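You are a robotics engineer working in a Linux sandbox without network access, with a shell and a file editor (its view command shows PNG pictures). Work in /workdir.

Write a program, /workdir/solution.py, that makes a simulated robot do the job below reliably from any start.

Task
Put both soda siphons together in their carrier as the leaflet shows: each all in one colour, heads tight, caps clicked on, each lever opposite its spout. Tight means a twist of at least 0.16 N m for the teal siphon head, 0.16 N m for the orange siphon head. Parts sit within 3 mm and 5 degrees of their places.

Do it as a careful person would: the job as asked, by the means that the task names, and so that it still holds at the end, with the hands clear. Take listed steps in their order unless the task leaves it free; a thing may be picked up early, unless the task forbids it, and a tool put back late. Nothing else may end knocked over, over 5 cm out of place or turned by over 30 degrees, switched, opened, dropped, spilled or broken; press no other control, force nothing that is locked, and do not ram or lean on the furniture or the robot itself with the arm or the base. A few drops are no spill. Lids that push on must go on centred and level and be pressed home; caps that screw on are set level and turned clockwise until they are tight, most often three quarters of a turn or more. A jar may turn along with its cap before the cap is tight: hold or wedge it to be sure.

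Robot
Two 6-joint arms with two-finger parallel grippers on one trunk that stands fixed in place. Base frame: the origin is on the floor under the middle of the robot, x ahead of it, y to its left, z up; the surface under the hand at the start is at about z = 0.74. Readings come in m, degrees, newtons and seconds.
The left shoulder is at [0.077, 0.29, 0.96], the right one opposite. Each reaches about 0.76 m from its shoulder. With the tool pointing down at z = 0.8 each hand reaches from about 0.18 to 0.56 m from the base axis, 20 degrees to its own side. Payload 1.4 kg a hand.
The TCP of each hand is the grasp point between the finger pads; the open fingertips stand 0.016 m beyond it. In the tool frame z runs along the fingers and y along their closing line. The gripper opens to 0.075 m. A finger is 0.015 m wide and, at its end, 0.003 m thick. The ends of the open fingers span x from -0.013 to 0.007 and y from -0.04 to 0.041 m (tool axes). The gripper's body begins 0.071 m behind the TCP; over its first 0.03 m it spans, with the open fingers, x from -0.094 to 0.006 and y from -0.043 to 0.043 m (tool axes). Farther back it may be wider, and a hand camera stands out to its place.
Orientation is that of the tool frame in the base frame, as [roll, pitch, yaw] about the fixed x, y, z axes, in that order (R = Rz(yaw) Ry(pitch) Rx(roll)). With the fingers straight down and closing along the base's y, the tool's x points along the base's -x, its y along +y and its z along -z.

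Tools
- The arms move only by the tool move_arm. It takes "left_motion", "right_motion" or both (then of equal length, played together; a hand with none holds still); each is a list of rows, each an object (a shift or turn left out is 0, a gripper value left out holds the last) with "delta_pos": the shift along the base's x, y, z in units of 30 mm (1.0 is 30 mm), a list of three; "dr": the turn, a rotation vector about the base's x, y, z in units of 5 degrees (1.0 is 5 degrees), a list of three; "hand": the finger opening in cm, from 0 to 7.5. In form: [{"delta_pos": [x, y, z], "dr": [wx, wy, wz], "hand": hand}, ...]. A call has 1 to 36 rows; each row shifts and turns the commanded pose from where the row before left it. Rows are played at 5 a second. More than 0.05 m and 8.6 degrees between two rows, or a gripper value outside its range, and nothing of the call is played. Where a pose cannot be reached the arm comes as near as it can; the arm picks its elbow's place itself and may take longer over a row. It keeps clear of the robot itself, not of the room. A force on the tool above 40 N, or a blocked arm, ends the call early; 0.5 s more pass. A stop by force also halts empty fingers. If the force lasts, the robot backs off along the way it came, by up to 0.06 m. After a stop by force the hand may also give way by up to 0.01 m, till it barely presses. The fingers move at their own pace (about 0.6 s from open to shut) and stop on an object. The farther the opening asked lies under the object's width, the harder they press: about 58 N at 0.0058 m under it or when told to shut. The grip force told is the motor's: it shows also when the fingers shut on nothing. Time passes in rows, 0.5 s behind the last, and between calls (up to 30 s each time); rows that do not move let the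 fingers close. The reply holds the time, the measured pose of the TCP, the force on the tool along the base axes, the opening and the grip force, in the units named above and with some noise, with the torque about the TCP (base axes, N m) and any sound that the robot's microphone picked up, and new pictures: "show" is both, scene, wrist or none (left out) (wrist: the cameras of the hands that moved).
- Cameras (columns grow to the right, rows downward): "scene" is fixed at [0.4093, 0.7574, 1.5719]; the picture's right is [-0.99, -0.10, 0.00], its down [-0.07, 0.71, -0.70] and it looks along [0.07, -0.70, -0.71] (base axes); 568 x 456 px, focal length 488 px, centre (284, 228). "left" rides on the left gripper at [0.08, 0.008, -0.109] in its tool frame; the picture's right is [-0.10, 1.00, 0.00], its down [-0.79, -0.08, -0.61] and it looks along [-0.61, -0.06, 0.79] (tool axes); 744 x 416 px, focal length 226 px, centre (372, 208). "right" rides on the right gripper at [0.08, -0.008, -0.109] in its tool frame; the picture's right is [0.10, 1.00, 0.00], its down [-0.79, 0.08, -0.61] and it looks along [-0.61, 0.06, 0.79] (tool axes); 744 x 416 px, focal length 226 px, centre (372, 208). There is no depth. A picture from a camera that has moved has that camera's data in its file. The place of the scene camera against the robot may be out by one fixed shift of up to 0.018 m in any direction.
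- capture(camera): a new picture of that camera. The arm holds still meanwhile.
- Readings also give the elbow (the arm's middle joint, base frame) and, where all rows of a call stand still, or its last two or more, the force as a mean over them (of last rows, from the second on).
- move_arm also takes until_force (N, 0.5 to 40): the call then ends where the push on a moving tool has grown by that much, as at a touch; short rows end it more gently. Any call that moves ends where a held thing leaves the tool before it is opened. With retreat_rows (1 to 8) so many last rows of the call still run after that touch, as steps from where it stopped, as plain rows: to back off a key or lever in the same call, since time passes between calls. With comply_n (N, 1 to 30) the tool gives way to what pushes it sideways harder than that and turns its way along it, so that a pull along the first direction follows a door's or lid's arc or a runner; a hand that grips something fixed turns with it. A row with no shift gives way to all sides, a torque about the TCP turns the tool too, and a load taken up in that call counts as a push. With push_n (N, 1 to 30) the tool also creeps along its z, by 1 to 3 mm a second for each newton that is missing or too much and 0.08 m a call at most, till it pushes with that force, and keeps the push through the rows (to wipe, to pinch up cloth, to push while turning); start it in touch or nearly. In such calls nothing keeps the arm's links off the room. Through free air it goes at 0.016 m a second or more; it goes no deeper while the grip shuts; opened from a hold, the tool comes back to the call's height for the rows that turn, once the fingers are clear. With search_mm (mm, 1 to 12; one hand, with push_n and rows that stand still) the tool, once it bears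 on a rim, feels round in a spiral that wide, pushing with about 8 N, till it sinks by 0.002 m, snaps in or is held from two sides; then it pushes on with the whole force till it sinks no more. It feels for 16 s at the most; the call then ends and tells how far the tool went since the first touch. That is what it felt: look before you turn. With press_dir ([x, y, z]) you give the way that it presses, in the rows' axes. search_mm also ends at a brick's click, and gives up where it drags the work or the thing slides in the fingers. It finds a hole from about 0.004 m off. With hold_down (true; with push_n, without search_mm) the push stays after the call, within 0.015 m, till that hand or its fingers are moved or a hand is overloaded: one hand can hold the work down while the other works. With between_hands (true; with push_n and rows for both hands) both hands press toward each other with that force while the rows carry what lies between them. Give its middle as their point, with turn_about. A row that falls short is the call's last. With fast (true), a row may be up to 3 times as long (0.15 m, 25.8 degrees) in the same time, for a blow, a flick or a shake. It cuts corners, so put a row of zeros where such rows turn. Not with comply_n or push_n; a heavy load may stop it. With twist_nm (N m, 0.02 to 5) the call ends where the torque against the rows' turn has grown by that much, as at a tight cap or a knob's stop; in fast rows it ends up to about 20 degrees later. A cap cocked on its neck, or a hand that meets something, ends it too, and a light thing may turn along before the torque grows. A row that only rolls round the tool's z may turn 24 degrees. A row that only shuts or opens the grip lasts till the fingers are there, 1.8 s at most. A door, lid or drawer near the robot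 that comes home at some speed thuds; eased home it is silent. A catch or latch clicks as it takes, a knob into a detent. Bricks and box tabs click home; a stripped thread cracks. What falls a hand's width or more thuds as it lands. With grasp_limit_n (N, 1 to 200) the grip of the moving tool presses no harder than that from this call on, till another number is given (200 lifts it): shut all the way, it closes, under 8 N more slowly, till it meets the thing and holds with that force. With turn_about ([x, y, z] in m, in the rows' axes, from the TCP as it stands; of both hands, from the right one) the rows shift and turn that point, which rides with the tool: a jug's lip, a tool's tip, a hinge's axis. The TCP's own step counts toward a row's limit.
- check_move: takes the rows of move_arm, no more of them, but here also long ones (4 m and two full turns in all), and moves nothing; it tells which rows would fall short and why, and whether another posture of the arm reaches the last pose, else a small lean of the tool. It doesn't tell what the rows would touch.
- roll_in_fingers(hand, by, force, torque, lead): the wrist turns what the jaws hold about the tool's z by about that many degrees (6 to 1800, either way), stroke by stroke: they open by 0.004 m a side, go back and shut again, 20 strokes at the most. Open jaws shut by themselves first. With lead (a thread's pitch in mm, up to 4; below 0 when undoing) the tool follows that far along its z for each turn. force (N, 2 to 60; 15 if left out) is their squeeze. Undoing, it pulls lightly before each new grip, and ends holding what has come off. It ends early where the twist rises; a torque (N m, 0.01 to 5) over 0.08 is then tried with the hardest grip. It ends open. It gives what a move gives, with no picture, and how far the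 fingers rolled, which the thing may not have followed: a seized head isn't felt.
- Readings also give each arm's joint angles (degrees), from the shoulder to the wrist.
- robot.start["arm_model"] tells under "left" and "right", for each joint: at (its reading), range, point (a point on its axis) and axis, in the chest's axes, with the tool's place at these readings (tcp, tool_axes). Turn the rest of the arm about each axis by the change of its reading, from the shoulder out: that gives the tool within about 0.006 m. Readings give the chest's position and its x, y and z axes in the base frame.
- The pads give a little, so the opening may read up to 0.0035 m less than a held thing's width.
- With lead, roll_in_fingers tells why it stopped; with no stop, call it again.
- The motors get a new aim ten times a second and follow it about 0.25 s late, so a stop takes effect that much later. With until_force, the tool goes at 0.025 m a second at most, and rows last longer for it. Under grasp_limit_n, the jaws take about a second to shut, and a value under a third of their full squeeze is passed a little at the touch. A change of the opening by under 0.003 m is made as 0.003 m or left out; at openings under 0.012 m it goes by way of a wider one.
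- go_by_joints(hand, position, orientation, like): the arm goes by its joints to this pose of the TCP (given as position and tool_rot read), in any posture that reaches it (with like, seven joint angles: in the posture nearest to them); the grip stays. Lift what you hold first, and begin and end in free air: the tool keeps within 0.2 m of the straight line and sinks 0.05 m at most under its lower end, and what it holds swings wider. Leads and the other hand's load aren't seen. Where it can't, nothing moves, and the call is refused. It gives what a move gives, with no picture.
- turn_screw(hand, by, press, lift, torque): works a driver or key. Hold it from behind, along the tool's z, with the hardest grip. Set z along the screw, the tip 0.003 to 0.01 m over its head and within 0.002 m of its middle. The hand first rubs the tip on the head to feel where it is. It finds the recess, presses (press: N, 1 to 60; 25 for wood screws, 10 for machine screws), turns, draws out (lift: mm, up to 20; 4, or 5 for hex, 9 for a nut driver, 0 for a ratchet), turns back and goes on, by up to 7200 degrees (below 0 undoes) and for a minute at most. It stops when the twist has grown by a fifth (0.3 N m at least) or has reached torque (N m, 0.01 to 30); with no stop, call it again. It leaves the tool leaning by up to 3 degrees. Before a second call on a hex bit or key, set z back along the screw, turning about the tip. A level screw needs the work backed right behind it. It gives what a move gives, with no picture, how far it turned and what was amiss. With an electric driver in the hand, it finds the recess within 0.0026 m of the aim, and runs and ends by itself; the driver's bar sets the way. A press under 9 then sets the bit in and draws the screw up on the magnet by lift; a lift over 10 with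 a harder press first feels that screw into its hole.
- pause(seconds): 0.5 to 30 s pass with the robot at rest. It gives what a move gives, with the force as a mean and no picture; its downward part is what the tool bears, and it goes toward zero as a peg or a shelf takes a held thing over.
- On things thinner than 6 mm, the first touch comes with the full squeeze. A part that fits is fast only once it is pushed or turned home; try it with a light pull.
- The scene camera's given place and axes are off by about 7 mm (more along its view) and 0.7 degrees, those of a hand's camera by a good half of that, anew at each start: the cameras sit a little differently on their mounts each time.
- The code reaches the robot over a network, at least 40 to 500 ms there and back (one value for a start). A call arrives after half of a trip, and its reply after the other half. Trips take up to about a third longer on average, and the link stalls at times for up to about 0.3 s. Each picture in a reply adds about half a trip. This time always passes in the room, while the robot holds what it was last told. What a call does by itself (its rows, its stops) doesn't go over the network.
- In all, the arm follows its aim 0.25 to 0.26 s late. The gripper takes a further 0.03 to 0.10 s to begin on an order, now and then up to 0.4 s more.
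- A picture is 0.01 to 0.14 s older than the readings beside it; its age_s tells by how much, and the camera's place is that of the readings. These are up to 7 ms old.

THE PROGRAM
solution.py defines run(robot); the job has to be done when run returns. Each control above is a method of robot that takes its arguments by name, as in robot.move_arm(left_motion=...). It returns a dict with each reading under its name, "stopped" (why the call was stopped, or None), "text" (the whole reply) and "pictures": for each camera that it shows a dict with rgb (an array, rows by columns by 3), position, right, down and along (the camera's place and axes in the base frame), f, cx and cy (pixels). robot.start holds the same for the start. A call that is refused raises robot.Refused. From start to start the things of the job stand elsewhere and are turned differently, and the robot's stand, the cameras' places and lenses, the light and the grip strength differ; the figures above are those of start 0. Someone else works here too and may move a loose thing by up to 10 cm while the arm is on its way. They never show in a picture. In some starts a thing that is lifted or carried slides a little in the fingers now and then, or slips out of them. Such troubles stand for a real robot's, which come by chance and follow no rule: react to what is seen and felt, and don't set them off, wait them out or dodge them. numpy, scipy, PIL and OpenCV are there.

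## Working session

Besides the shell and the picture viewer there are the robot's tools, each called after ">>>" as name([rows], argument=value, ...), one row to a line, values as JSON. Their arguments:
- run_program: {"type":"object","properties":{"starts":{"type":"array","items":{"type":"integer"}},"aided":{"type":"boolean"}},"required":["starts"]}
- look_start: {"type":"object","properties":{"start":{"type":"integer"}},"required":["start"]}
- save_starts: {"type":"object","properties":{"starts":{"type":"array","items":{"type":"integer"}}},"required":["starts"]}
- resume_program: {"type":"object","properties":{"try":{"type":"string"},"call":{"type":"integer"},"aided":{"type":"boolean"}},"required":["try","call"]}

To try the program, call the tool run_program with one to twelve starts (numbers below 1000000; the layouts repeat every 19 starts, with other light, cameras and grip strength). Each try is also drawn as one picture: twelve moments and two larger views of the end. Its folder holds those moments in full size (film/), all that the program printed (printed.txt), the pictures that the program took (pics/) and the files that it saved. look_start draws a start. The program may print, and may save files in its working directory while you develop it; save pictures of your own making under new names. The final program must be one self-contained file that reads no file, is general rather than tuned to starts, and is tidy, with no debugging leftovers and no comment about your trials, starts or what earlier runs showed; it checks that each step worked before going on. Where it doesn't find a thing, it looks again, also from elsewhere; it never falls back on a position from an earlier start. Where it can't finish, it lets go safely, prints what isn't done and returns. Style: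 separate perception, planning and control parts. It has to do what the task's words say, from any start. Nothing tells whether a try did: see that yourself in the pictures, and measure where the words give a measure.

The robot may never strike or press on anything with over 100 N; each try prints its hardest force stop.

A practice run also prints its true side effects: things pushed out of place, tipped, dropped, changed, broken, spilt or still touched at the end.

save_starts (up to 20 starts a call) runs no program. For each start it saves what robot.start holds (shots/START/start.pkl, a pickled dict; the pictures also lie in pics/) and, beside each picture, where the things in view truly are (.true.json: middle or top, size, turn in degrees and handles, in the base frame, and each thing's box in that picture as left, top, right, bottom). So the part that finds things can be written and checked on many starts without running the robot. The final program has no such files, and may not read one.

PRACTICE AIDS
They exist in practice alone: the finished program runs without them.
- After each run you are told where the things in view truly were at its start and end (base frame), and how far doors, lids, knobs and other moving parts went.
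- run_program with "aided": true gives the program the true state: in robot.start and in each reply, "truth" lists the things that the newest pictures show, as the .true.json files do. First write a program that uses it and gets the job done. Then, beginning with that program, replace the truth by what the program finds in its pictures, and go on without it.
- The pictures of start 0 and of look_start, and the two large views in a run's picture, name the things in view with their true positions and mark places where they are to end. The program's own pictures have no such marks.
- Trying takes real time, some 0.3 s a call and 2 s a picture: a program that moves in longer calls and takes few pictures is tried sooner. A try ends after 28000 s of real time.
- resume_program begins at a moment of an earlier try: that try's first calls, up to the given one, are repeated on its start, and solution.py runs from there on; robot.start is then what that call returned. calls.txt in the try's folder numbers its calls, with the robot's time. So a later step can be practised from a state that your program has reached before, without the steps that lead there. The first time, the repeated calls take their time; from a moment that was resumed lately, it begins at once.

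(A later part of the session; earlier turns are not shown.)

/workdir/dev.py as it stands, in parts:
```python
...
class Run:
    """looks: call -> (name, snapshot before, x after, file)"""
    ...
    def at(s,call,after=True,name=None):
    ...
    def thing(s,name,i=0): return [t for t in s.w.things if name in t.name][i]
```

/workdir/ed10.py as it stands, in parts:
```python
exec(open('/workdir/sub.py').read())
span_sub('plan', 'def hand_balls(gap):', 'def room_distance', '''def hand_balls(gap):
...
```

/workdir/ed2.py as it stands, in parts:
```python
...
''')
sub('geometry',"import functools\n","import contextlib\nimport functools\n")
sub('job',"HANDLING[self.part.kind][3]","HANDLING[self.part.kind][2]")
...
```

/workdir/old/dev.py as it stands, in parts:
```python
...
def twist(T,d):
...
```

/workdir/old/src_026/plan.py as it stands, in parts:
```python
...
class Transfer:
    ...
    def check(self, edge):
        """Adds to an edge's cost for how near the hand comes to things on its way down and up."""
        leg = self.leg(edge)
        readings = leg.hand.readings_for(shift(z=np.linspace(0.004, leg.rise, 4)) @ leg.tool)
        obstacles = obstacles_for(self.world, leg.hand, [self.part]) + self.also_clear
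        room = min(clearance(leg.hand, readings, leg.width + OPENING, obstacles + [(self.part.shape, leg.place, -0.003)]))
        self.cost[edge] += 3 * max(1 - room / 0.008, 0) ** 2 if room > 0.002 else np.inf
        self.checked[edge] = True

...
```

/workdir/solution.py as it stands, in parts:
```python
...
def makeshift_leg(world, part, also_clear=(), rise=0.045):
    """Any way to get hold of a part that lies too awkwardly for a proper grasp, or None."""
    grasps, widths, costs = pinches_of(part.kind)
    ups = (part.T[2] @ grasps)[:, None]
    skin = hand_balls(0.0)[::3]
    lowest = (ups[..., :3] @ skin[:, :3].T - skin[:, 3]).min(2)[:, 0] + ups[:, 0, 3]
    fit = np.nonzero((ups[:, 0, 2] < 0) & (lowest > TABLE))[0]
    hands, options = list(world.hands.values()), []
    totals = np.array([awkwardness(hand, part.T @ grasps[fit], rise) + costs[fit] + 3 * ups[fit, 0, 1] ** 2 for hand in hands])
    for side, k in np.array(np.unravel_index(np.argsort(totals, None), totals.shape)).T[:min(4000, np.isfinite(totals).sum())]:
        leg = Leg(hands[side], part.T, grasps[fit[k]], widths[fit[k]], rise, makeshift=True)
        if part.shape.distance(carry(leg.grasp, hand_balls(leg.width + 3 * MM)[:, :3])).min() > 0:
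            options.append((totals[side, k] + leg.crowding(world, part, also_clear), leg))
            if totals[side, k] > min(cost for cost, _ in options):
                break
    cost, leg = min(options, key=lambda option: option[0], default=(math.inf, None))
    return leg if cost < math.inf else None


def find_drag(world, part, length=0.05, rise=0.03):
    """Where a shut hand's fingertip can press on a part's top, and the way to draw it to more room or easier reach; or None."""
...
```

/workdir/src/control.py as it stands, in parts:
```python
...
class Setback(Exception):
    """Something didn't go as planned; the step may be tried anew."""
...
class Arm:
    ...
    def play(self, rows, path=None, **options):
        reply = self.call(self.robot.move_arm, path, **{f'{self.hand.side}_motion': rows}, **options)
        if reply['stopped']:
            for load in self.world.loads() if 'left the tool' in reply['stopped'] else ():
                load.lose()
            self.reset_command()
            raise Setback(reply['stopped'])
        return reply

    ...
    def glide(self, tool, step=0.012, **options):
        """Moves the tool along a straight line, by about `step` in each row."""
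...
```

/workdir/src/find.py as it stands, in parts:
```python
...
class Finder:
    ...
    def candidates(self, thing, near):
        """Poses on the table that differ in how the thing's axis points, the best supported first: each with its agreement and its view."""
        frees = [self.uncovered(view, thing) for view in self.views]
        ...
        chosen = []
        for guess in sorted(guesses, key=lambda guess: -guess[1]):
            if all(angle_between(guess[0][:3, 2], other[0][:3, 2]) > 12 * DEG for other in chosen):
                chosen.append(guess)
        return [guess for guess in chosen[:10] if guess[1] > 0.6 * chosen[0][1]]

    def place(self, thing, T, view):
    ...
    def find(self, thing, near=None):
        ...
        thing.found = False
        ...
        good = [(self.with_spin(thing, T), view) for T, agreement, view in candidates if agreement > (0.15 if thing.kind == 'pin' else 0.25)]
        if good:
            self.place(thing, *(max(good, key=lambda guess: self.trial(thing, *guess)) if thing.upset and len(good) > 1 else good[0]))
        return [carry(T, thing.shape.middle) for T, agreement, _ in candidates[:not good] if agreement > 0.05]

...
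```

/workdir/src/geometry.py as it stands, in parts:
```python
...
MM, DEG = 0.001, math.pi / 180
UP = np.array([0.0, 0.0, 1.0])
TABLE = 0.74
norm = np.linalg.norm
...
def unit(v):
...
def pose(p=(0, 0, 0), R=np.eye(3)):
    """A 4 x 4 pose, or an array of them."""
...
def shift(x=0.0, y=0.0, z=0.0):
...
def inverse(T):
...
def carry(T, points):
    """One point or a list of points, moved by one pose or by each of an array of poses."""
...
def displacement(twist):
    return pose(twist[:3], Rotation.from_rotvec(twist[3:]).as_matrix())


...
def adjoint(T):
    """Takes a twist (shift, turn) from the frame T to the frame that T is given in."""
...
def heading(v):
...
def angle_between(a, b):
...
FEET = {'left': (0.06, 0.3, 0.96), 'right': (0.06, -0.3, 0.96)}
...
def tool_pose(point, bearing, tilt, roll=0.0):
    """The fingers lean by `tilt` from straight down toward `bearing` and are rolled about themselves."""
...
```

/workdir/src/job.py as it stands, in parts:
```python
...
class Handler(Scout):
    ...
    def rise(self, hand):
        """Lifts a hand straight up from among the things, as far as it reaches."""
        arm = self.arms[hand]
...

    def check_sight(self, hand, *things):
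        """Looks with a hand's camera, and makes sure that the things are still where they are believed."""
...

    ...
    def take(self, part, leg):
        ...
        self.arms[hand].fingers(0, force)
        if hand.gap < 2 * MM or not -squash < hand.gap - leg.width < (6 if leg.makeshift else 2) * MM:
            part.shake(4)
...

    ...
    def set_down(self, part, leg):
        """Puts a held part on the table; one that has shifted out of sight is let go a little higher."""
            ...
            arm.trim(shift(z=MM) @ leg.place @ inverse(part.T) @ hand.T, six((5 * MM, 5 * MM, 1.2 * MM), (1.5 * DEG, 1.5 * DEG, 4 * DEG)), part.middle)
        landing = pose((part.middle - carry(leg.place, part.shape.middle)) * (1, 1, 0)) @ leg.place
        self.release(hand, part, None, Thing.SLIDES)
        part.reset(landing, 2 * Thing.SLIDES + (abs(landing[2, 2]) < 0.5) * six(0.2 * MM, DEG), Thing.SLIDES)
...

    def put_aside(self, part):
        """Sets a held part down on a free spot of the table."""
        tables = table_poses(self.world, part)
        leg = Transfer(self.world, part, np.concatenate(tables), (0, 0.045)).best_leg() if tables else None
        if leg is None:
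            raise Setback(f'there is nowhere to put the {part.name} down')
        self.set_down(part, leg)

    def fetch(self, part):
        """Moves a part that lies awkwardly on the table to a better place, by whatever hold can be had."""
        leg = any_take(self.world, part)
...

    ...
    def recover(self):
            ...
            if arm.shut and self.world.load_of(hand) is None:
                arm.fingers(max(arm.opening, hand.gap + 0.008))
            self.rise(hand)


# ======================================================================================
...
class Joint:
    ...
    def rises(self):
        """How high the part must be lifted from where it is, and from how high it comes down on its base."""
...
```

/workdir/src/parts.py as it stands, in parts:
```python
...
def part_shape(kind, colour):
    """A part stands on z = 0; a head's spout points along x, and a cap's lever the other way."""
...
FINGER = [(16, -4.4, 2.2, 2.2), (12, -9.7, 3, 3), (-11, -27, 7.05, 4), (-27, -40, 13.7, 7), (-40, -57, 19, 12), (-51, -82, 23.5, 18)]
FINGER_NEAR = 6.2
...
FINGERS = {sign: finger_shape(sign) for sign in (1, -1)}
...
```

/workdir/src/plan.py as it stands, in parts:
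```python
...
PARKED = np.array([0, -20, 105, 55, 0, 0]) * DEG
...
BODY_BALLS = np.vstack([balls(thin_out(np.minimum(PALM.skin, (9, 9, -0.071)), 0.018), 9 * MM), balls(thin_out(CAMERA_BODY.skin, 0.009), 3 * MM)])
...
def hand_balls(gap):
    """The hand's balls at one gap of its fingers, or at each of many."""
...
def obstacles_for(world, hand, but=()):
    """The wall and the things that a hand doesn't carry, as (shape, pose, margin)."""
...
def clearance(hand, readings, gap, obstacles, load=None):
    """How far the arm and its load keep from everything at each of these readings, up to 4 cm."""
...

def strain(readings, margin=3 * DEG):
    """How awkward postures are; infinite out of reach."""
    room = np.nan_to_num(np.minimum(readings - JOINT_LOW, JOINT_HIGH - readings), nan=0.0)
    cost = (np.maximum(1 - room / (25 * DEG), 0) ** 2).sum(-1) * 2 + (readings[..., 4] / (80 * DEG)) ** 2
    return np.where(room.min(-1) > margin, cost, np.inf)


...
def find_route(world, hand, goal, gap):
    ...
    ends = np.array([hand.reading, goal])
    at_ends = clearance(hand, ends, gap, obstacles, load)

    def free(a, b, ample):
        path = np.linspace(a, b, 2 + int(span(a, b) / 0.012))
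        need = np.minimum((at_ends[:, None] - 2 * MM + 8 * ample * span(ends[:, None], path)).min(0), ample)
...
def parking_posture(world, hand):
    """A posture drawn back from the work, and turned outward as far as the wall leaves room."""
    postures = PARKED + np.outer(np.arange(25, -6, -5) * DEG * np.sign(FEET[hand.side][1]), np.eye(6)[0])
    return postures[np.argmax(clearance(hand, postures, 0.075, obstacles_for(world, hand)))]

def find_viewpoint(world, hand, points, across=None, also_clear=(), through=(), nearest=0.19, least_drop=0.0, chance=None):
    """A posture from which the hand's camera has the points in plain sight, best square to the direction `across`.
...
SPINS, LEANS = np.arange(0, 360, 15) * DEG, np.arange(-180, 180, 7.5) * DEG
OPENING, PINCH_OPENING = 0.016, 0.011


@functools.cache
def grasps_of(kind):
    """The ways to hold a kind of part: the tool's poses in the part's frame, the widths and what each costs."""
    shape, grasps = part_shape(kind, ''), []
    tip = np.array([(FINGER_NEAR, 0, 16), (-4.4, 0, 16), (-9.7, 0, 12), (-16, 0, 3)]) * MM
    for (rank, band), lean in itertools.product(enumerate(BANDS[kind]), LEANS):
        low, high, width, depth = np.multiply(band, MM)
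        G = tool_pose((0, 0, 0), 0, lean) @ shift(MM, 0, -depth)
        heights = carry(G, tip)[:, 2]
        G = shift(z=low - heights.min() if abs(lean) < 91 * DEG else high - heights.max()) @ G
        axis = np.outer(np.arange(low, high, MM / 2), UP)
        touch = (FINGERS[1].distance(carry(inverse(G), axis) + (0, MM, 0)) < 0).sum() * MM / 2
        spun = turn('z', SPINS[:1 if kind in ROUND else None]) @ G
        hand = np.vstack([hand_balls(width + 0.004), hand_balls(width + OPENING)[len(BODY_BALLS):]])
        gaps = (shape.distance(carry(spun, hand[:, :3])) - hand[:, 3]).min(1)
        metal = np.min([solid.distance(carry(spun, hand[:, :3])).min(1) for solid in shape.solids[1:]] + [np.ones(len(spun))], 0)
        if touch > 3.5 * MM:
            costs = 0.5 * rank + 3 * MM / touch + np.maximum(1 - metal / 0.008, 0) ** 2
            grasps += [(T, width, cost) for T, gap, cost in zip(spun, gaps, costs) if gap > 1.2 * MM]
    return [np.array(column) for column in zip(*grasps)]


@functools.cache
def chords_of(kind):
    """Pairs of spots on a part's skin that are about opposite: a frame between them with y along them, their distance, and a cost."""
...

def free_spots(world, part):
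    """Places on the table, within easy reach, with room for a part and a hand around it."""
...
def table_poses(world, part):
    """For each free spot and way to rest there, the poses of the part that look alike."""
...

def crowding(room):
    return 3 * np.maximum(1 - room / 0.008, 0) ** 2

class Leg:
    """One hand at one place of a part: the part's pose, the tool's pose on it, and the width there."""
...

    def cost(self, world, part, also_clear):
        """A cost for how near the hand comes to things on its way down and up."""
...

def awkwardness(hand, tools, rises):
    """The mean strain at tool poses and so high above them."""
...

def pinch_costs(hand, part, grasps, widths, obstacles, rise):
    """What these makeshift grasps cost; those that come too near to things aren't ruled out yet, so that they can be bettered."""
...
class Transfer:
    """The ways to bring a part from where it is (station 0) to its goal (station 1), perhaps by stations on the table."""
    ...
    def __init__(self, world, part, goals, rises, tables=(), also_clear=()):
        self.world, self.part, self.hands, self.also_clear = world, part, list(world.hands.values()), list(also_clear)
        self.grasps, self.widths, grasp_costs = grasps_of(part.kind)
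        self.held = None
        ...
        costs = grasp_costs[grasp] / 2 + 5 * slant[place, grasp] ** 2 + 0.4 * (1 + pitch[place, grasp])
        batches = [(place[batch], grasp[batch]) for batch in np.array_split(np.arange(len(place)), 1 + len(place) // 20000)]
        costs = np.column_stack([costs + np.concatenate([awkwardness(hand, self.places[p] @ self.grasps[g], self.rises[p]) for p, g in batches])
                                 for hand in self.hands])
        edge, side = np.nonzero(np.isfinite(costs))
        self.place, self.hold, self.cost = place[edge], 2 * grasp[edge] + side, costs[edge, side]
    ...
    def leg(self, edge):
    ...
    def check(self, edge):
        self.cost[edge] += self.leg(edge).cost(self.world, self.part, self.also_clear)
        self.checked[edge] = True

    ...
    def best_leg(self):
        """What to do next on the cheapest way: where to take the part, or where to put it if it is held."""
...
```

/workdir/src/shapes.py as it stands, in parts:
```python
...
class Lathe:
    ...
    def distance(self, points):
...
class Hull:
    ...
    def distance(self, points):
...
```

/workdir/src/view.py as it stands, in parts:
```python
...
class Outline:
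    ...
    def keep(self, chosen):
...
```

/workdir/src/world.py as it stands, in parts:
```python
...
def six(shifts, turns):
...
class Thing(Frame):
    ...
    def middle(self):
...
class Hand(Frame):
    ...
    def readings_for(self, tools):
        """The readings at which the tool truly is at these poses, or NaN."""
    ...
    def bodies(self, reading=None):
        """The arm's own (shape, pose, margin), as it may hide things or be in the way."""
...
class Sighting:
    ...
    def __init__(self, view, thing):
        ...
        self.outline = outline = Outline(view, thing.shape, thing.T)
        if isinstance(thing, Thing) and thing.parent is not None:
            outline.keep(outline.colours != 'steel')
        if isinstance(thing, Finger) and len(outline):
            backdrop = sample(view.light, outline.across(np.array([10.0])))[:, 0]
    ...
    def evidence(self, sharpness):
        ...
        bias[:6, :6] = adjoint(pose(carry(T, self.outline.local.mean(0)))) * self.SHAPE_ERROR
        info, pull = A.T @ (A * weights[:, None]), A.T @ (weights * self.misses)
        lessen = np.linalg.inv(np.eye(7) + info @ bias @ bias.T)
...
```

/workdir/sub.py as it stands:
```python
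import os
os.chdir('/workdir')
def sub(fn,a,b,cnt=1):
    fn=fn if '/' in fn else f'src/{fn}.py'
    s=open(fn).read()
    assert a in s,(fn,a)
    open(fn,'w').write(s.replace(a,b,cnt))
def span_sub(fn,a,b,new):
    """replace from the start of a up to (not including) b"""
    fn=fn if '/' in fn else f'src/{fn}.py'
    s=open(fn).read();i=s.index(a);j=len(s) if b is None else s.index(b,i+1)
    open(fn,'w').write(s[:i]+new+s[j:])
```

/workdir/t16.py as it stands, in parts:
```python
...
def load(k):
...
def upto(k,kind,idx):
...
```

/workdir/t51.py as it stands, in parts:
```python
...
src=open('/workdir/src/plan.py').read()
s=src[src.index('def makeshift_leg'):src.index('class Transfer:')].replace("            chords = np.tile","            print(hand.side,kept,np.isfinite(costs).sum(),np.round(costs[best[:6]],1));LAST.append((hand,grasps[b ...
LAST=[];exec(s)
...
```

```bash
cd /workdir && cat > ed11.py <<'EOF'
exec(open('/workdir/sub.py').read())
span_sub('plan', '@functools.cache\ndef chords_of', 'def free_spots', '''@functools.cache
def surface_of(kind):
    """Spots that lie close together all over a kind of part, and the normals there."""
    shape = part_shape(kind, '')
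    cell = min(shape.radius / 15, 2.5 * MM)
    grid = np.stack(np.meshgrid(*map(np.arange, shape.skin.min(0) - cell, shape.skin.max(0) + cell, [cell] * 3)), -1).reshape(-1, 3)
    spots = grid[abs(shape.distance(grid) - cell / 2) < cell / 2]
    normals = unit(np.column_stack([shape.distance(spots + step) - shape.distance(spots - step) for step in np.eye(3) * MM]))
    return spots - normals * shape.distance(spots)[:, None], normals


def pinches(part, tools, spare):
    """Where fingers meet a part if they shut from these poses and are so much bigger: both spots, and how squarely they are opposite."""
    spots, normals = surface_of(part.kind)
    x, y, z = np.moveaxis(carry(inverse(tools) @ part.T, spots), -1, 0) / MM
    far_edge = np.interp(z, *np.array(FINGER)[::-1, :2].T)
    on_pad = np.max([x - FINGER_NEAR, far_edge - x, z - FINGER[0][0]], 0) < spare / MM
    reaches = np.where(on_pad, [y, -y], -99)
    weights = np.exp(np.maximum(reaches - reaches.max(2, keepdims=True), -9) / 0.3)
    ends, outward = weights @ spots / weights.sum(2, keepdims=True), unit(weights @ normals)
    return carry(part.T, ends[0]), carry(part.T, ends[1]), (unit(ends - ends[::-1]) * outward).sum(2).min(0)


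''')
span_sub('plan', 'def pinch_costs', 'class Transfer:', '''def rate_pinches(hand, part, tools, obstacles):
    """Centres makeshift grasps on the part; gives them with their widths and costs. Those that won't do cost much, so they can be bettered."""
    (a, b, square), deep_square = pinches(part, tools, MM), pinches(part, tools, -2 * MM)[2]
    middles, closing = (a + b) / 2, tools[:, :3, 1]
    tools = tools @ shift(y=((middles - tools[:, :3, 3]) * closing).sum(1))
    widths = ((a - b) * closing).sum(1)
    gaps, squares = widths + PINCH_OPENING, np.array([square, deep_square, widths / (norm(a - b, axis=1) + 1e-6)])
    costs = (4 * (1 - squares) + 40 * np.maximum(0.87 - squares, 0)).sum(0) + norm(middles - part.middle, axis=1) / part.shape.radius
    rooms = [clearance(hand, np.nan_to_num(hand.readings_for(shift(z=2 * MM) @ tools)), gaps, obstacles)]
    for height in (0.003, 0.01, 0.02):
        fingers = carry(inverse(part.T) @ shift(z=height) @ tools, hand_balls(gaps)[:, len(BODY_BALLS):, :3])
        rooms.append(part.shape.distance(fingers).min(1) + 2 * MM)
    costs += sum(crowding(room) + 2 * np.maximum(0.004 - room, 0) / MM for room in rooms) + 20 * (gaps > 0.075)
    return tools, widths, costs + 2 * closing[:, 2] ** 2 + awkwardness(hand, tools, PINCH_RISE)


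def makeshift_leg(world, part, also_clear=()):
    """A way to pinch a part that lies too awkwardly for a proper grasp, or None. The best of many chance tries are varied in rounds."""
    chance, options, pad = np.random.default_rng(0), [], shift(MM, 0, -0.011)
    spots = carry(part.T, surface_of(part.kind)[0])
    for hand in world.hands.values():
        obstacles = [*obstacles_for(world, hand, [part]), *also_clear]
        bearings, tilts, rolls = chance.uniform((-70, 0, -120), (70, 90, 120), (40000, 3)).T * DEG
        tools = tool_pose(chance.choice(spots, len(tilts)), heading(part.middle - hand.foot.T[:3, 3]) + bearings, tilts, rolls) @ pad
        for kept in (80, 50, 40, 30, 20, 10, 10, 10):
            above = carry(tools, BODY_BALLS[::4, :3])[..., 2].min(1) > TABLE
            tools = tools[above & np.isfinite(awkwardness(hand, tools, PINCH_RISE))][:2400]
            if not len(tools):
                break
            rated = (rate_pinches(hand, part, own, obstacles) for own in np.array_split(tools, 1 + len(tools) // 100))
            tools, widths, costs = map(np.concatenate, zip(*rated))
            best = np.argsort(costs)[:kept]
            options += [(costs[k], Leg(hand, part.T, inverse(part.T) @ tools[k], widths[k], PINCH_RISE, makeshift=True)) for k in best[:3]]
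            changes = chance.normal(0, six(1.5 * MM, 3 * DEG), (15, len(best), 6)) * np.linspace(0, 1.5, 15)[:, None, None]
            tools = np.tile(tools[best], (15, 1, 1)) @ inverse(pad) @ displacement(changes.reshape(-1, 6)) @ pad
    options.sort(key=lambda option: option[0])
    return next((leg for cost, leg in options if cost < 18 and leg.cost(world, part, also_clear) < math.inf), None)


''')
sub('plan', 'OPENING, PINCH_OPENING = 0.016, 0.011', 'OPENING, PINCH_OPENING, PINCH_RISE = 0.016, 0.011, 0.04')
sub('geometry', "pose(twist[:3], Rotation.from_rotvec(twist[3:]).as_matrix())", "pose(twist[..., :3], Rotation.from_rotvec(twist[..., 3:]).as_matrix())")
EOF
python3 ed11.py && cat > t50.py <<'EOF'
exec(open('/workdir/t16.py').read().split('if __na'+'me__')[0])
def tell(w,part,tag):
    t0=time.time();leg=makeshift_leg(w,part);s=f'{tag} {part.name} {np.round(part.middle[:2],3)} {len(surface_of(part.kind)[0])} {time.time()-t0:.1f}s {__import__("resource").getrusage(0).ru_maxrss // 1024}MB'
    if leg is None: print(s,'NONE');return
    T=leg.tool;a,b,sq=pinches(part,T[None],0);cost=rate_pinches(leg.hand,part,T[None],obstacles_for(w,leg.hand,[part]))[2][0]
    print(s,leg.hand.side,f'cost {cost:.1f} tilt {angle_between(T[:3,2],-UP)/DEG:.0f} slant {math.degrees(math.asin(T[2,1])):.0f} width {leg.width/MM:.1f} sq {sq[0]:.2f}','at',*[np.round(carry(inverse(part.T),p[0])/MM) for p in (a,b)],'pads',*[np.round(carry(inverse(T),p[0])[::2]/MM) for p in (a,b)],'q',np.round(leg.hand.readings_for(T)/DEG),flush=True)
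    return leg
if __name__=='__main__':
  w=load(18);tell(w,max(w.pins,key=lambda p:p.T[0,3]),18)
  r=Run('027_start37');r.at(28);tell(r.w,r.thing('pin',0),37)
  r=Run('027_start33');r.at(28);tell(r.w,r.thing('orange cap',0),33)
  for k,kind,i in ((14,'cap',1),(3,'head',1),(8,'head',1),(13,'head',1),(16,'cap',1),(16,'cap',0)):
    w,part,goals,rise=upto(k,kind,i);tell(w,part,k)
EOF
timeout 560 python3 t50.py
```

```text
18 brass pin [ 0.71 -0.13] 1138 4.2s 309MB right cost 2.0 tilt 45 slant 25 width 17.9 sq 1.00 at [-0.  7. 31.] [-1. -8. 22.] pads [ 3. 14.] [ 5. 15.] q [ 12.  75.  41.  18.   0. -36.]
37 brass pin [ 0.72 -0.12] 1138 4.3s 512MB right cost 3.6 tilt 47 slant 28 width 17.9 sq 0.99 at [ 1.  7. 32.] [-3. -7. 22.] pads [ 3. 14.] [ 4. 15.] q [ 12.  79.  36.  20.   3. -39.]
33 orange cap [ 0.75 -0.51] 1335 3.3s 512MB right cost 2.5 tilt 59 slant 27 width 34.4 sq 0.85 at [-12.   1.  27.] [15. -7. 10.] pads [ 3. 15.] [ 6. 16.] q [-17.  81.  40.  -1. -13. -45.]
14 orange cap [ 0.76 -0.51] 1335 3.1s 512MB right cost 2.9 tilt 59 slant -25 width 34.7 sq 0.90 at [-12. -12.  12.] [10.  9. 26.] pads [ 5. 15.] [ 5. 15.] q [-17.  83.  35.   2.   8.  34.]
3 orange head [ 0.78 -0.18] 2219 4.1s 512MB right cost 2.1 tilt 61 slant -27 width 41.1 sq 0.94 at [21.  2.  7.] [-19.   7.   2.] pads [ 5. 15.] [ 5. 14.] q [ 5. 79. 42. -1. 21. 43.]
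8 orange head [ 0.64 -0.01] 2219 9.9s 512MB right cost 0.6 tilt 52 slant 2 width 58.1 sq 0.99 at [15.  7. 46.] [-19.  -7.   0.] pads [-3. 14.] [3. 7.] q [21. 70. 54.  7. 22. 17.]
13 orange head [ 0.73 -0.19] 2219 4.3s 512MB right cost 0.7 tilt 55 slant 0 width 41.7 sq 0.96 at [-20.  -4.  31.] [18. 10. 22.] pads [ 2. 15.] [ 1. 14.] q [12. 73. 51.  1. -9. -6.]
16 orange cap [ 0.64 -0.17] 1335 6.2s 512MB right cost 0.7 tilt 40 slant 1 width 33.2 sq 0.99 at [-11.  12.  19.] [ 12. -12.  17.] pads [2. 6.] [2. 8.] q [ 17.  67.  53.  29. -27. -39.]
16 teal cap [ 0.39 -0.03] 1335 7.9s 512MB right cost 0.4 tilt 6 slant -0 width 33.5 sq 1.00 at [ 5. 16. 16.] [ -5. -16.  16.] pads [-7.  7.] [-6.  7.] q [ 37.  50.  82.  42.  -4. -39.]
```

```bash
cd /workdir && cat > ed12.py <<'EOF'
exec(open('/workdir/sub.py').read())
# finder
sub('find', '"""Poses on the table that differ in how the thing\'s axis points, the best supported first: each with its agreement and its view."""',
    '"""Poses on the table that differ in place or in how the axis points, the best supported first: each with its agreement and its view."""')
sub('find', "            if all(angle_between(guess[0][:3, 2], other[0][:3, 2]) > 12 * DEG for other in chosen):",
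    "            if all(angle_between(guess[0][:3, 2], T[:3, 2]) > 12 * DEG or norm((guess[0] - T)[:2, 3]) > 0.015 for T, _, _ in chosen):")
sub('find', "for guess in chosen[:10] if", "for guess in chosen[:16] if")
sub('find', "if thing.upset and len(good) > 1 else good[0]", "if small and len(good) > 1 else good[0]")
sub('find', "        if good:\n            self.place", "        if good:\n            small = thing.upset or thing.shape.radius < 0.06\n            self.place")
# tube bias
sub('world', "        info, pull = A.T @ (A * weights[:, None])", """        if self.foreshortened:
            bias = np.column_stack([bias, np.append(adjoint(self.thing.parent.T)[:, 4] * 10 * DEG, 0)])
        info, pull = A.T @ (A * weights[:, None])""")
sub('world', "        if isinstance(thing, Thing) and thing.parent is not None:\n            outline.keep(outline.colours != 'steel')\n",
 """        self.foreshortened = False  # a tube's swing between the fingers hardly shows in their own camera
        if isinstance(thing, Thing) and thing.parent is not None:
            outline.keep(outline.colours != 'steel')
            self.foreshortened = thing.kind == 'tube' and thing.parent.name == f'{view.name} hand'
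""")
# strain
span_sub('plan', "    cost = (np.maximum(1 - room / (25 * DEG), 0) ** 2)", "    return np.where(room.min(-1) > margin", """    cost = (2 * ramp(room, 25 * DEG) + 8 * ramp(room, 9 * DEG)).sum(-1) + (readings[..., 4] / (80 * DEG)) ** 2 + 9 * ramp(room[..., 4], 33 * DEG)
""")
sub('plan', "def strain(readings, margin=3 * DEG):", '''def ramp(room, ample):
    """A cost that is 0 where there is ample room, and 1 where there is none."""
    return np.maximum(1 - room / ample, 0) ** 2


def strain(readings, margin=3 * DEG):''')
sub('plan', "np.maximum(1 - metal / 0.008, 0) ** 2", "ramp(metal, 0.008)")
span_sub('plan', "def crowding(room):", "class Leg:", '''def in_the_way(world, hand, part):
    """What a hand has to keep clear of when it takes a part or puts it down, with the other arm drawn back."""
    other = world.other(hand)
    return obstacles_for(world, hand, [part]) + [(shape, T, margin + 0.02) for shape, T, margin in other.bodies(parking_posture(world, other))]


''')
span_sub('plan', "    def cost(self, world, part, also_clear):", "def awkwardness", '''    def crowding(self, part, obstacles, least=2 * MM):
        """A cost for how near the hand comes to things on its way down and up, and its fingers to spouts and levers."""
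        readings = self.hand.readings_for(shift(z=np.linspace(0.004, self.rise, 5)) @ self.tool)
        obstacles = [*obstacles, (part.shape, self.place, -MM if self.makeshift else -3 * MM)]
        room = min(clearance(self.hand, readings, self.gap, obstacles))
        metal = [carry(T, solid.skin) for shape, T, _ in obstacles for solid in shape.solids
                 if solid.colour == 'steel' and norm(T[:3, 3] - self.tool[:3, 3]) < 0.16]
        if metal and room > least:
            tools = shift(z=np.arange(0, self.rise, 3 * MM)) @ self.tool
            room = min(room, *(finger.distance(carry(inverse(tools @ shift(y=sign * self.gap / 2)), np.vstack(metal))).min() - MM
                               for sign, finger in FINGERS.items()))
        return 3 * ramp(room, 0.008) if room > least else math.inf


''')
span_sub('plan', "def awkwardness", "def rate_pinches", '''def awkwardness(hand, tools, rises, margin=3 * DEG):
    """The mean strain at tool poses and so high above them."""
    costs = strain(hand.readings_for(tools), margin)
    near = np.isfinite(costs)
    costs[near] += strain(hand.readings_for(shift(z=np.broadcast_to(rises, len(tools))[near]) @ tools[near]), margin)
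    return costs / 2


''')
sub('plan', "sum(crowding(room) + 2 *", "sum(3 * ramp(room, 0.008) + 2 *")
sub('plan', "+ norm(middles - part.middle, axis=1) / part.shape.radius", "+ (norm(middles - part.middle, axis=1) + widths) / part.shape.radius")
sub('plan', "    chance, options, pad = np.random.default_rng(0), [], shift(MM, 0, -0.011)\n    spots = carry(part.T, surface_of(part.kind)[0])\n    for hand in world.hands.values():\n        obstacles = [*obstacles_for(world, hand, [part]), *also_clear]\n",
  "    chance, options, pad = np.random.default_rng(0), [], shift(MM, 0, -0.011)\n    spots = carry(part.T, surface_of(part.kind)[0])\n    for hand in world.hands.values():\n        obstacles = [*in_the_way(world, hand, part), *also_clear]\n")
span_sub('plan', "            options += [(costs[k], Leg(", "            changes = chance", """            legs = [Leg(hand, part.T, inverse(part.T) @ tools[k], widths[k], PINCH_RISE, makeshift=True) for k in best[:3]]
            options += [(cost + leg.crowding(part, obstacles), leg) for cost, leg in zip(costs[best], legs)]
""")
span_sub('plan', "    options.sort(key=lambda option: option[0])\n    return next((leg", "class Transfer:", """    cost, leg = min(options, key=lambda option: option[0], default=(math.inf, None))
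    return leg if cost < 20 else None


""")
sub('plan', "        self.world, self.part, self.hands, self.also_clear = world, part, list(world.hands.values()), list(also_clear)\n",
    "        self.part, self.hands = part, list(world.hands.values())\n        self.obstacles = {hand: [*in_the_way(world, hand, part), *also_clear] for hand in self.hands}\n")
sub('plan', "        self.cost[edge] += self.leg(edge).cost(self.world, self.part, self.also_clear)\n",
    "        leg = self.leg(edge)\n        self.cost[edge] += leg.crowding(self.part, self.obstacles[leg.hand], 0 if self.hold[edge] == self.held else 2 * MM)\n")
span_sub('plan', "        batches = [(place[batch]", "        edge, side = np.nonzero", """        strains = np.vstack([np.column_stack([
            awkwardness(hand, self.places[p] @ self.grasps[g], self.rises[p], (4 if self.held is None else 2) * DEG) for hand in self.hands])
            for p, g in np.array_split([place, grasp], 1 + len(place) // 20000, axis=1)])
        costs = costs[:, None] + strains * np.where(self.stations[place, None] == 1, 1.3, 0.8)
""")
span_sub('plan', "    postures = PARKED + np.outer(np.arange(25", "def find_viewpoint", """    postures = PARKED + np.outer(np.arange(30, -6, -5) * DEG * np.sign(FEET[hand.side][1]), np.eye(6)[0])
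    return postures[np.argmax(np.minimum(clearance(hand, postures, 0.075, obstacles_for(world, hand)), 0.022))]


""")
sub('plan', "    at_ends = clearance(hand, ends, gap, obstacles, load)\n", "    at_ends = clearance(hand, ends, gap, obstacles, load)\n    if clearance(hand, ends[1:], gap, world.other(hand).bodies())[0] < 0:\n        return None\n")
# control
sub('control', "        if reply['stopped']:\n", "        if reply['stopped'] or 'out of reach' in reply['text']:\n")
sub('control', "if 'left the tool' in reply['stopped'] else ()", "if 'left the tool' in (reply['stopped'] or '') else ()")
sub('control', "raise Setback(reply['stopped'])", "raise Setback(reply['stopped'] or f\"the {self.hand.name} can't reach there\")")
# job
span_sub('job', '        """Lifts a hand straight up from among', "    def check_sight", '''        """Lifts a hand straight up from among the things, as far as it reaches. An empty finger that snags is drawn back first."""
        arm = self.arms[hand]
        heights = np.linspace(arm.clear_height - hand.T[2, 3], 0, 12)
        reached = np.isfinite(strain(hand.readings_for(shift(z=heights) @ hand.T), DEG))
        if reached.any() and heights[reached][0] > 5 * MM:
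            low, high = hand.T, shift(z=heights[reached][0]) @ hand.T
            arm.glide(high)
            if high[2, 3] - hand.T[2, 3] > 0.014 and not arm.shut:
                for tool in (shift(z=3 * MM) @ low, shift(z=3 * MM) @ low @ shift(z=-0.035), high @ shift(z=-0.035)):
                    arm.glide(tool)

''')
sub('job', "        if hand.gap < 2 * MM or not -squash < hand.gap - leg.width < (6 if leg.makeshift else 2) * MM:",
    "        if hand.gap < 2 * MM or not (leg.makeshift or -squash < hand.gap - leg.width < 2 * MM):")
sub('job', "                arm.fingers(max(arm.opening, hand.gap + 0.008))\n            self.rise(hand)\n", "                arm.fingers(max(arm.opening, hand.gap + 0.008))\n            with contextlib.suppress(Setback):\n                self.rise(hand)\n")
span_sub('job', "        tables = table_poses(self.world, part)\n", "    def fetch", '''        tables = table_poses(self.world, part)
        for drop in (0, 0.008, 0.02) if tables else ():
            leg = Transfer(self.world, part, shift(z=drop) @ np.concatenate(tables), (0, 0.045)).best_leg()
            if leg is not None:
                return self.set_down(part, leg)
        raise Setback(f'there is nowhere to put the {part.name} down')

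''')
sub('job', "        landing = pose((part.middle - carry(leg.place, part.shape.middle)) * (1, 1, 0)) @ leg.place\n",
    "        drop = carry(leg.place, part.shape.solids[0].skin)[:, 2].min() - TABLE\n        landing = pose((part.middle - carry(leg.place, part.shape.middle)) * (1, 1, 0) - drop * UP) @ leg.place\n")
EOF
python3 ed12.py && cat t7.py | head -40; grep -n "TEXT" runs/027_start33/log.txt | head -5
```

```text
exec(open('/workdir/dev.py').read())
SEAT={'seal':(.148,.035),'tube':(.033,.155),'head':(.154,.05),'pin':(.181,.045),'cap':(.1913,.05)}
for k in map(int,sys.argv[1:]):
    st=pickle.load(open(f'shots/{k}/start.pkl','rb'));t0=time.time()
    TR={}
    for n in('scene','left','right'):
        for t in json.load(open(f'shots/{k}/pics/000_{n}.true.json'))['things']: TR[t['name'],tuple(t['centre'])]=t
    w=World(st);seed(w,TR.values())
    if not w.leaflet.found:
        V=[w.view_of(n,st['pictures'][n]) for n in w.cameras]
        for v in V: w.remember(v)
        w.leaflet.reset(Finder(w,V).leaflet_pose(),np.zeros(6),Thing.SLIDES)
    out=[]
    for group in (w.bottles,w.seals,w.tubes,w.heads,w.pins,w.caps):
        if group[0].kind in('seal','tube','pin'): group.sort(key=lambda t:-t.T[1,3])
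        for i,part in enumerate(group):
            B=w.carrier.T@shift(0,POCKET_Y*(1-2*i),POCKET_FLOOR)
            h,rise=SEAT.get(part.kind,(0,.063))
            G=B@shift(z=h)@turn('z',math.pi)
            goals=G[None] if part.kind=='cap' else G@turn('z',SPINS)
            def fin():
                if part.kind=='head':
                    part.reset(G@shift(z=-0.009),np.zeros(6),Thing.SLIDES);s=find_sweep(w,part)
                    out.append('NOSWEEP!!' if s is None else f'[{s.hand.side[0]}{s.first/DEG:.0f},{s.last/DEG:.0f}]')
                else: part.reset(G,np.zeros(6),Thing.SLIDES)
            if not part.found: out.append(f'{part.kind}?');fin();continue
            rises=({'tube':.075,'bottle':.06}.get(part.kind,.045),rise)
            t1=time.time()
            T=Transfer(w,part,goals,rises)
            if T.easiest_take() is None: out.append(f'{part.kind}:NOTAKE!!');fin();continue
            leg=T.best_leg()
            if leg is None or T.total>6: T=Transfer(w,part,goals,rises,table_poses(w,part));leg=T.best_leg()
            if leg is None: out.append(f'{part.kind}:NONE!!');fin();continue
            legs=[T.leg(e) for e in T.chain]
            out.append(f'{part.kind}:'+''.join(l.hand.side[0].upper()+f'{math.degrees(math.acos(-l.grasp[2,2])):.0f}' for l in legs[::2])+f'({T.total:.1f}'+(f',{time.time()-t1:.0f}s)' if time.time()-t1>2 else ')'))
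            fin()
    print(k,f'{time.time()-t0:.0f}s',f'{__import__("resource").getrusage(0).ru_maxrss // 1024}MB',' '.join(out),flush=True)
63:  54  107.0       TEXT ['right hand out of reach, approached as far as the arm can: row 35 (row 35: the arm would meet the other arm; short by 0.01 m and 2.0 degrees)']
78:  74  137.2       TEXT ['right hand out of reach, approached as far as the arm can: row 1 (row 1: the arm would meet the other arm; short by 0.007 m and 0.0 degrees)']
82:  78  142.1       TEXT ['right hand out of reach, approached as far as the arm can: row 2 (row 2: the arm would meet the other arm; short by 0.005 m and 0.0 degrees)']
86:  82  146.9       TEXT ['right hand out of reach, approached as far as the arm can: row 1 (row 1: the arm would meet the other arm; short by 0.016 m and 1.0 degrees)']
90:  86  151.6       TEXT ['right hand out of reach, approached as far as the arm can: row 1 (row 1: the arm would meet the other arm; short by 0.028 m and 1.0 degrees)']
```

```bash
cd /workdir && for r in 32 42 48; do echo == $r; grep -E "STEP|RESPUN|take .*cap|set_down .*cap|confirmed|SETBACK" runs/027_start$r/log.txt | tail -32 | cut -c1-210; done
```

```text
== 32
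 568 1041.7 STEP tighten orange head
 661 1273.5 STEP face_front orange head
 665 1280.4   RESPUN orange head 12.1 now -163.9 True [('bottle', -146.0, 0.752), ('head', -152.0, 0.897)]
 693 1339.5   RESPUN orange head 12.6 now -77.3 True [('bottle', -71.0, 0.752), ('head', -77.0, 0.897)]
 708 1367.4   RESPUN orange head -1.0 now -90.3 True [('bottle', -84.0, 0.752), ('head', -89.0, 0.897)]
 708 1367.4 STEP fit brass pin
 753 1436.8   confirmed True [ 0.2 -0.7 -0.3  0.6  0.2 -0.0] [([0.602, 0.032, 0.949], 0, 74.0, 0.933)]
 753 1436.8 STEP fit brass pin
 793 1498.8   confirmed True [ 0.1 -0.4 -0.8 -0.2 -0.2 -0.0] [([0.6, -0.091, 0.949], 0, 157.0, 0.933)]
 793 1498.8 STEP fit teal cap
 793 1498.8   take teal cap right lean 52 at [ 0.63 -0.29  0.74] q [ -6.  56.  89. -14.  23.  14.]
 810 1533.6     RESPUN teal head -0.4 now -88.6 True [('bottle', 128.0, 0.752), ('head', -87.0, 0.897)]
 845 1576.3   confirmed True [ 0.0  0.1 -0.2 -0.1 -0.0  0.1] [([0.615, 0.037, 0.957], 0, -70.0, 0.943)]
 845 1576.3 STEP fit orange cap
 845 1576.3   take orange cap right lean 30 at [ 0.63 -0.38  0.74] q [-10.  68.  51.  32.   6.   5.]
 864 1605.0   set_down orange cap right lean 28 at [0.38 0.   0.74] q [36. 51. 81. 54. 30. 98.]
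 873 1623.5   take orange cap right lean 45 at [ 0.37 -0.    0.74] q [ 50.  36. 121.  -8. -30. -44.]
 879 1637.4     SETBACK the orange cap isn't where it was
 879 1637.4 STEP fit orange cap
 884 1642.7   take orange cap right lean 45 at [ 0.37 -0.    0.74] q [ 50.  37. 118.  -4. -33. -49.]
 888 1648.9     SETBACK the orange cap isn't where it was
 888 1648.9 STEP fit orange cap
 893 1654.1   take orange cap right lean 45 at [ 0.37 -0.    0.74] q [ 51.  37. 118.  -3. -34. -50.]
 897 1660.3     SETBACK the orange cap isn't where it was
 897 1660.3 STEP fit orange cap
 902 1665.5   take orange cap right lean 45 at [ 0.37 -0.    0.74] q [ 51.  38. 117.  -2. -34. -52.]
 908 1674.1     SETBACK the orange cap isn't where it was
 908 1674.1 STEP fit orange cap
 913 1679.0   take orange cap right lean 45 at [ 0.37 -0.    0.74] q [ 53.  45.  99.  28. -42. -82.]
 926 1702.3     RESPUN orange head 0.3 now -90.2 True [('bottle', -83.0, 0.752), ('head', -89.0, 0.897)]
 956 1737.4   confirmed True [ 0.6 -0.1 -0.2 -0.0  0.0  0.1] [([0.613, -0.092, 0.957], 0, -90.0, 0.943)]
 956 1737.4 STEP leave
== 42
 203  338.9   confirmed True [-0.2  0.0 -1.1 -0.1 -0.3 -0.0] [([0.551, 0.034, 0.856], 0, -59.0, 0.785)]
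 203  338.9 STEP fit white tube
 235  384.9   confirmed True [-0.1 -0.1  0.1 -0.6 -0.1 -0.0] [([0.552, -0.091, 0.856], 0, -75.0, 0.785)]
 235  384.9 STEP fit teal head
 249  411.1 STEP fit teal head
 287  467.3   confirmed True [-0.3  1.0 -0.5  0.4 -0.4  0.0] [([0.551, 0.047, 0.934], 0, 171.0, 0.906)]
 287  467.3 STEP tighten teal head
 370  669.8 STEP face_front teal head
 374  676.2   RESPUN teal head 13.3 now -62.3 True [('bottle', -79.0, 0.752), ('head', -63.0, 0.897)]
 388  701.6   RESPUN teal head -0.9 now -90.4 True [('bottle', -107.0, 0.752), ('head', -90.0, 0.897)]
 388  701.6 STEP fit orange head
 420  746.7   confirmed True [-0.9  1.3 -4.6  1.1  0.0 -0.0] [([0.534, -0.088, 0.934], 0, -108.0, 0.906)]
 420  746.7 STEP tighten orange head
 504  936.4 STEP face_front orange head
 508  943.3   RESPUN orange head -17.8 now -143.1 True [('bottle', -165.0, 0.752), ('head', -141.0, 0.897)]
 539 1004.6   RESPUN orange head 3.2 now -86.7 True [('bottle', -111.0, 0.752), ('head', -87.0, 0.897)]
 553 1028.9   RESPUN orange head 2.1 now -87.9 True [('bottle', -112.0, 0.752), ('head', -88.0, 0.897)]
 553 1028.9 STEP fit brass pin
 588 1081.1   confirmed True [-0.1 -0.5 -0.7  0.6 -0.0  0.0] [([0.551, 0.033, 0.949], 0, 154.0, 0.933)]
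 588 1081.1 STEP fit brass pin
 613 1124.0     SETBACK the brass pin has shifted in the fingers
 613 1124.0 STEP fit brass pin
 639 1160.5   confirmed True [ 0.2  0.1 -0.3  0.3  0.0 -0.0] [([0.549, -0.091, 0.949], 0, -169.0, 0.933)]
 639 1160.5 STEP fit teal cap
 639 1160.5   take teal cap left lean 38 at [ 0.41 -0.03  0.74] q [-53.  56.  73.  46.  37.  84.]
 657 1228.2     RESPUN teal head 0.2 now -90.1 True [('bottle', -107.0, 0.752), ('head', -90.0, 0.897)]
 673 1246.3   confirmed True [ 0.0  0.1  0.0 -0.0 -0.0  0.2] [([0.564, 0.038, 0.957], 0, -71.0, 0.943)]
 673 1246.3 STEP fit orange cap
 673 1246.3   take orange cap right lean 38 at [ 0.56 -0.33  0.74] q [  0.  46. 100.  -2. -10. -10.]
 688 1275.9     RESPUN orange head -0.7 now -88.7 True [('bottle', -112.0, 0.752), ('head', -88.0, 0.897)]
 713 1301.9   confirmed True [ 0.1 -0.0  0.0  0.1  0.1 -0.4] [([0.563, -0.092, 0.957], 0, -89.0, 0.944)]
 713 1301.9 STEP leave
== 48
 958 1622.2 STEP fit brass pin
1011 1692.3   confirmed True [ 0.3  0.2 -0.4 -0.1 -0.0 -0.0] [([0.6, -0.143, 0.949], 0, 56.0, 0.933)]
1011 1692.3 STEP fit teal cap
1011 1692.3   take teal cap right lean 52 at [ 0.43 -0.11  0.74] q [ 25.  34. 141. -49.   6.   4.]
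1023 1716.9 STEP fit teal cap
1028 1720.2     take teal cap right lean 98 at [ 0.42 -0.11  0.76] q [28. 44. 94. 30.  0. -2.]
1031 1760.6       SETBACK the teal cap isn't where it was
1031 1760.6 STEP fit teal cap
1035 1763.5     take teal cap right lean 98 at [ 0.43 -0.12  0.76] q [29. 45. 93. 33.  6. 45.]
1037 1797.7       SETBACK the teal cap isn't where it was
1037 1797.7 STEP fit teal cap
1041 1800.5   take teal cap right lean 52 at [ 0.43 -0.11  0.74] q [ 24.  35. 140. -48.   9.   6.]
1056 1830.9     RESPUN teal head -1.0 now -88.5 True [('bottle', 107.0, 0.752), ('head', -87.0, 0.897)]
1091 1868.1   confirmed True [ 0.2  0.1 -0.1 -0.1 -0.0 -0.6] [([0.613, -0.019, 0.957], 0, -93.0, 0.943)]
1091 1868.1 STEP fit orange cap
1091 1868.1   take orange cap right lean 52 at [ 0.48 -0.51  0.74] q [-40.  57.  79.  44.  52.  91.]
1096 1881.0     SETBACK the orange cap isn't where it was
1096 1881.0 STEP fit orange cap
1101 1885.9   take orange cap right lean 52 at [ 0.48 -0.5   0.74] q [-40.  57.  78.  44.  53.  91.]
1105 1891.9     SETBACK the orange cap isn't where it was
1105 1891.9 STEP fit orange cap
1112 1902.5     take orange cap right lean 98 at [ 0.48 -0.5   0.76] q [-28.  53.  78.  45.  -8. -91.]
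1117 1942.4       SETBACK the orange cap isn't where it was
1117 1942.4 STEP fit orange cap
1122 1947.3     take orange cap right lean 98 at [ 0.48 -0.5   0.76] q [-29.  52.  79.  45.  -8. -92.]
1126 1983.2       SETBACK the orange cap isn't where it was
1126 1983.2 STEP fit orange cap
1131 1988.1     take orange cap right lean 98 at [ 0.48 -0.5   0.76] q [-29.  52.  79.  44.  -7. -92.]
1135 2024.0       SETBACK the orange cap isn't where it was
1135 2024.0 STEP fit orange cap
1140 2028.9     take orange cap right lean 98 at [ 0.48 -0.5   0.76] q [-29.  52.  80.  44.  -6. -92.]
1144 2064.9       SETBACK the orange cap isn't where it was
```

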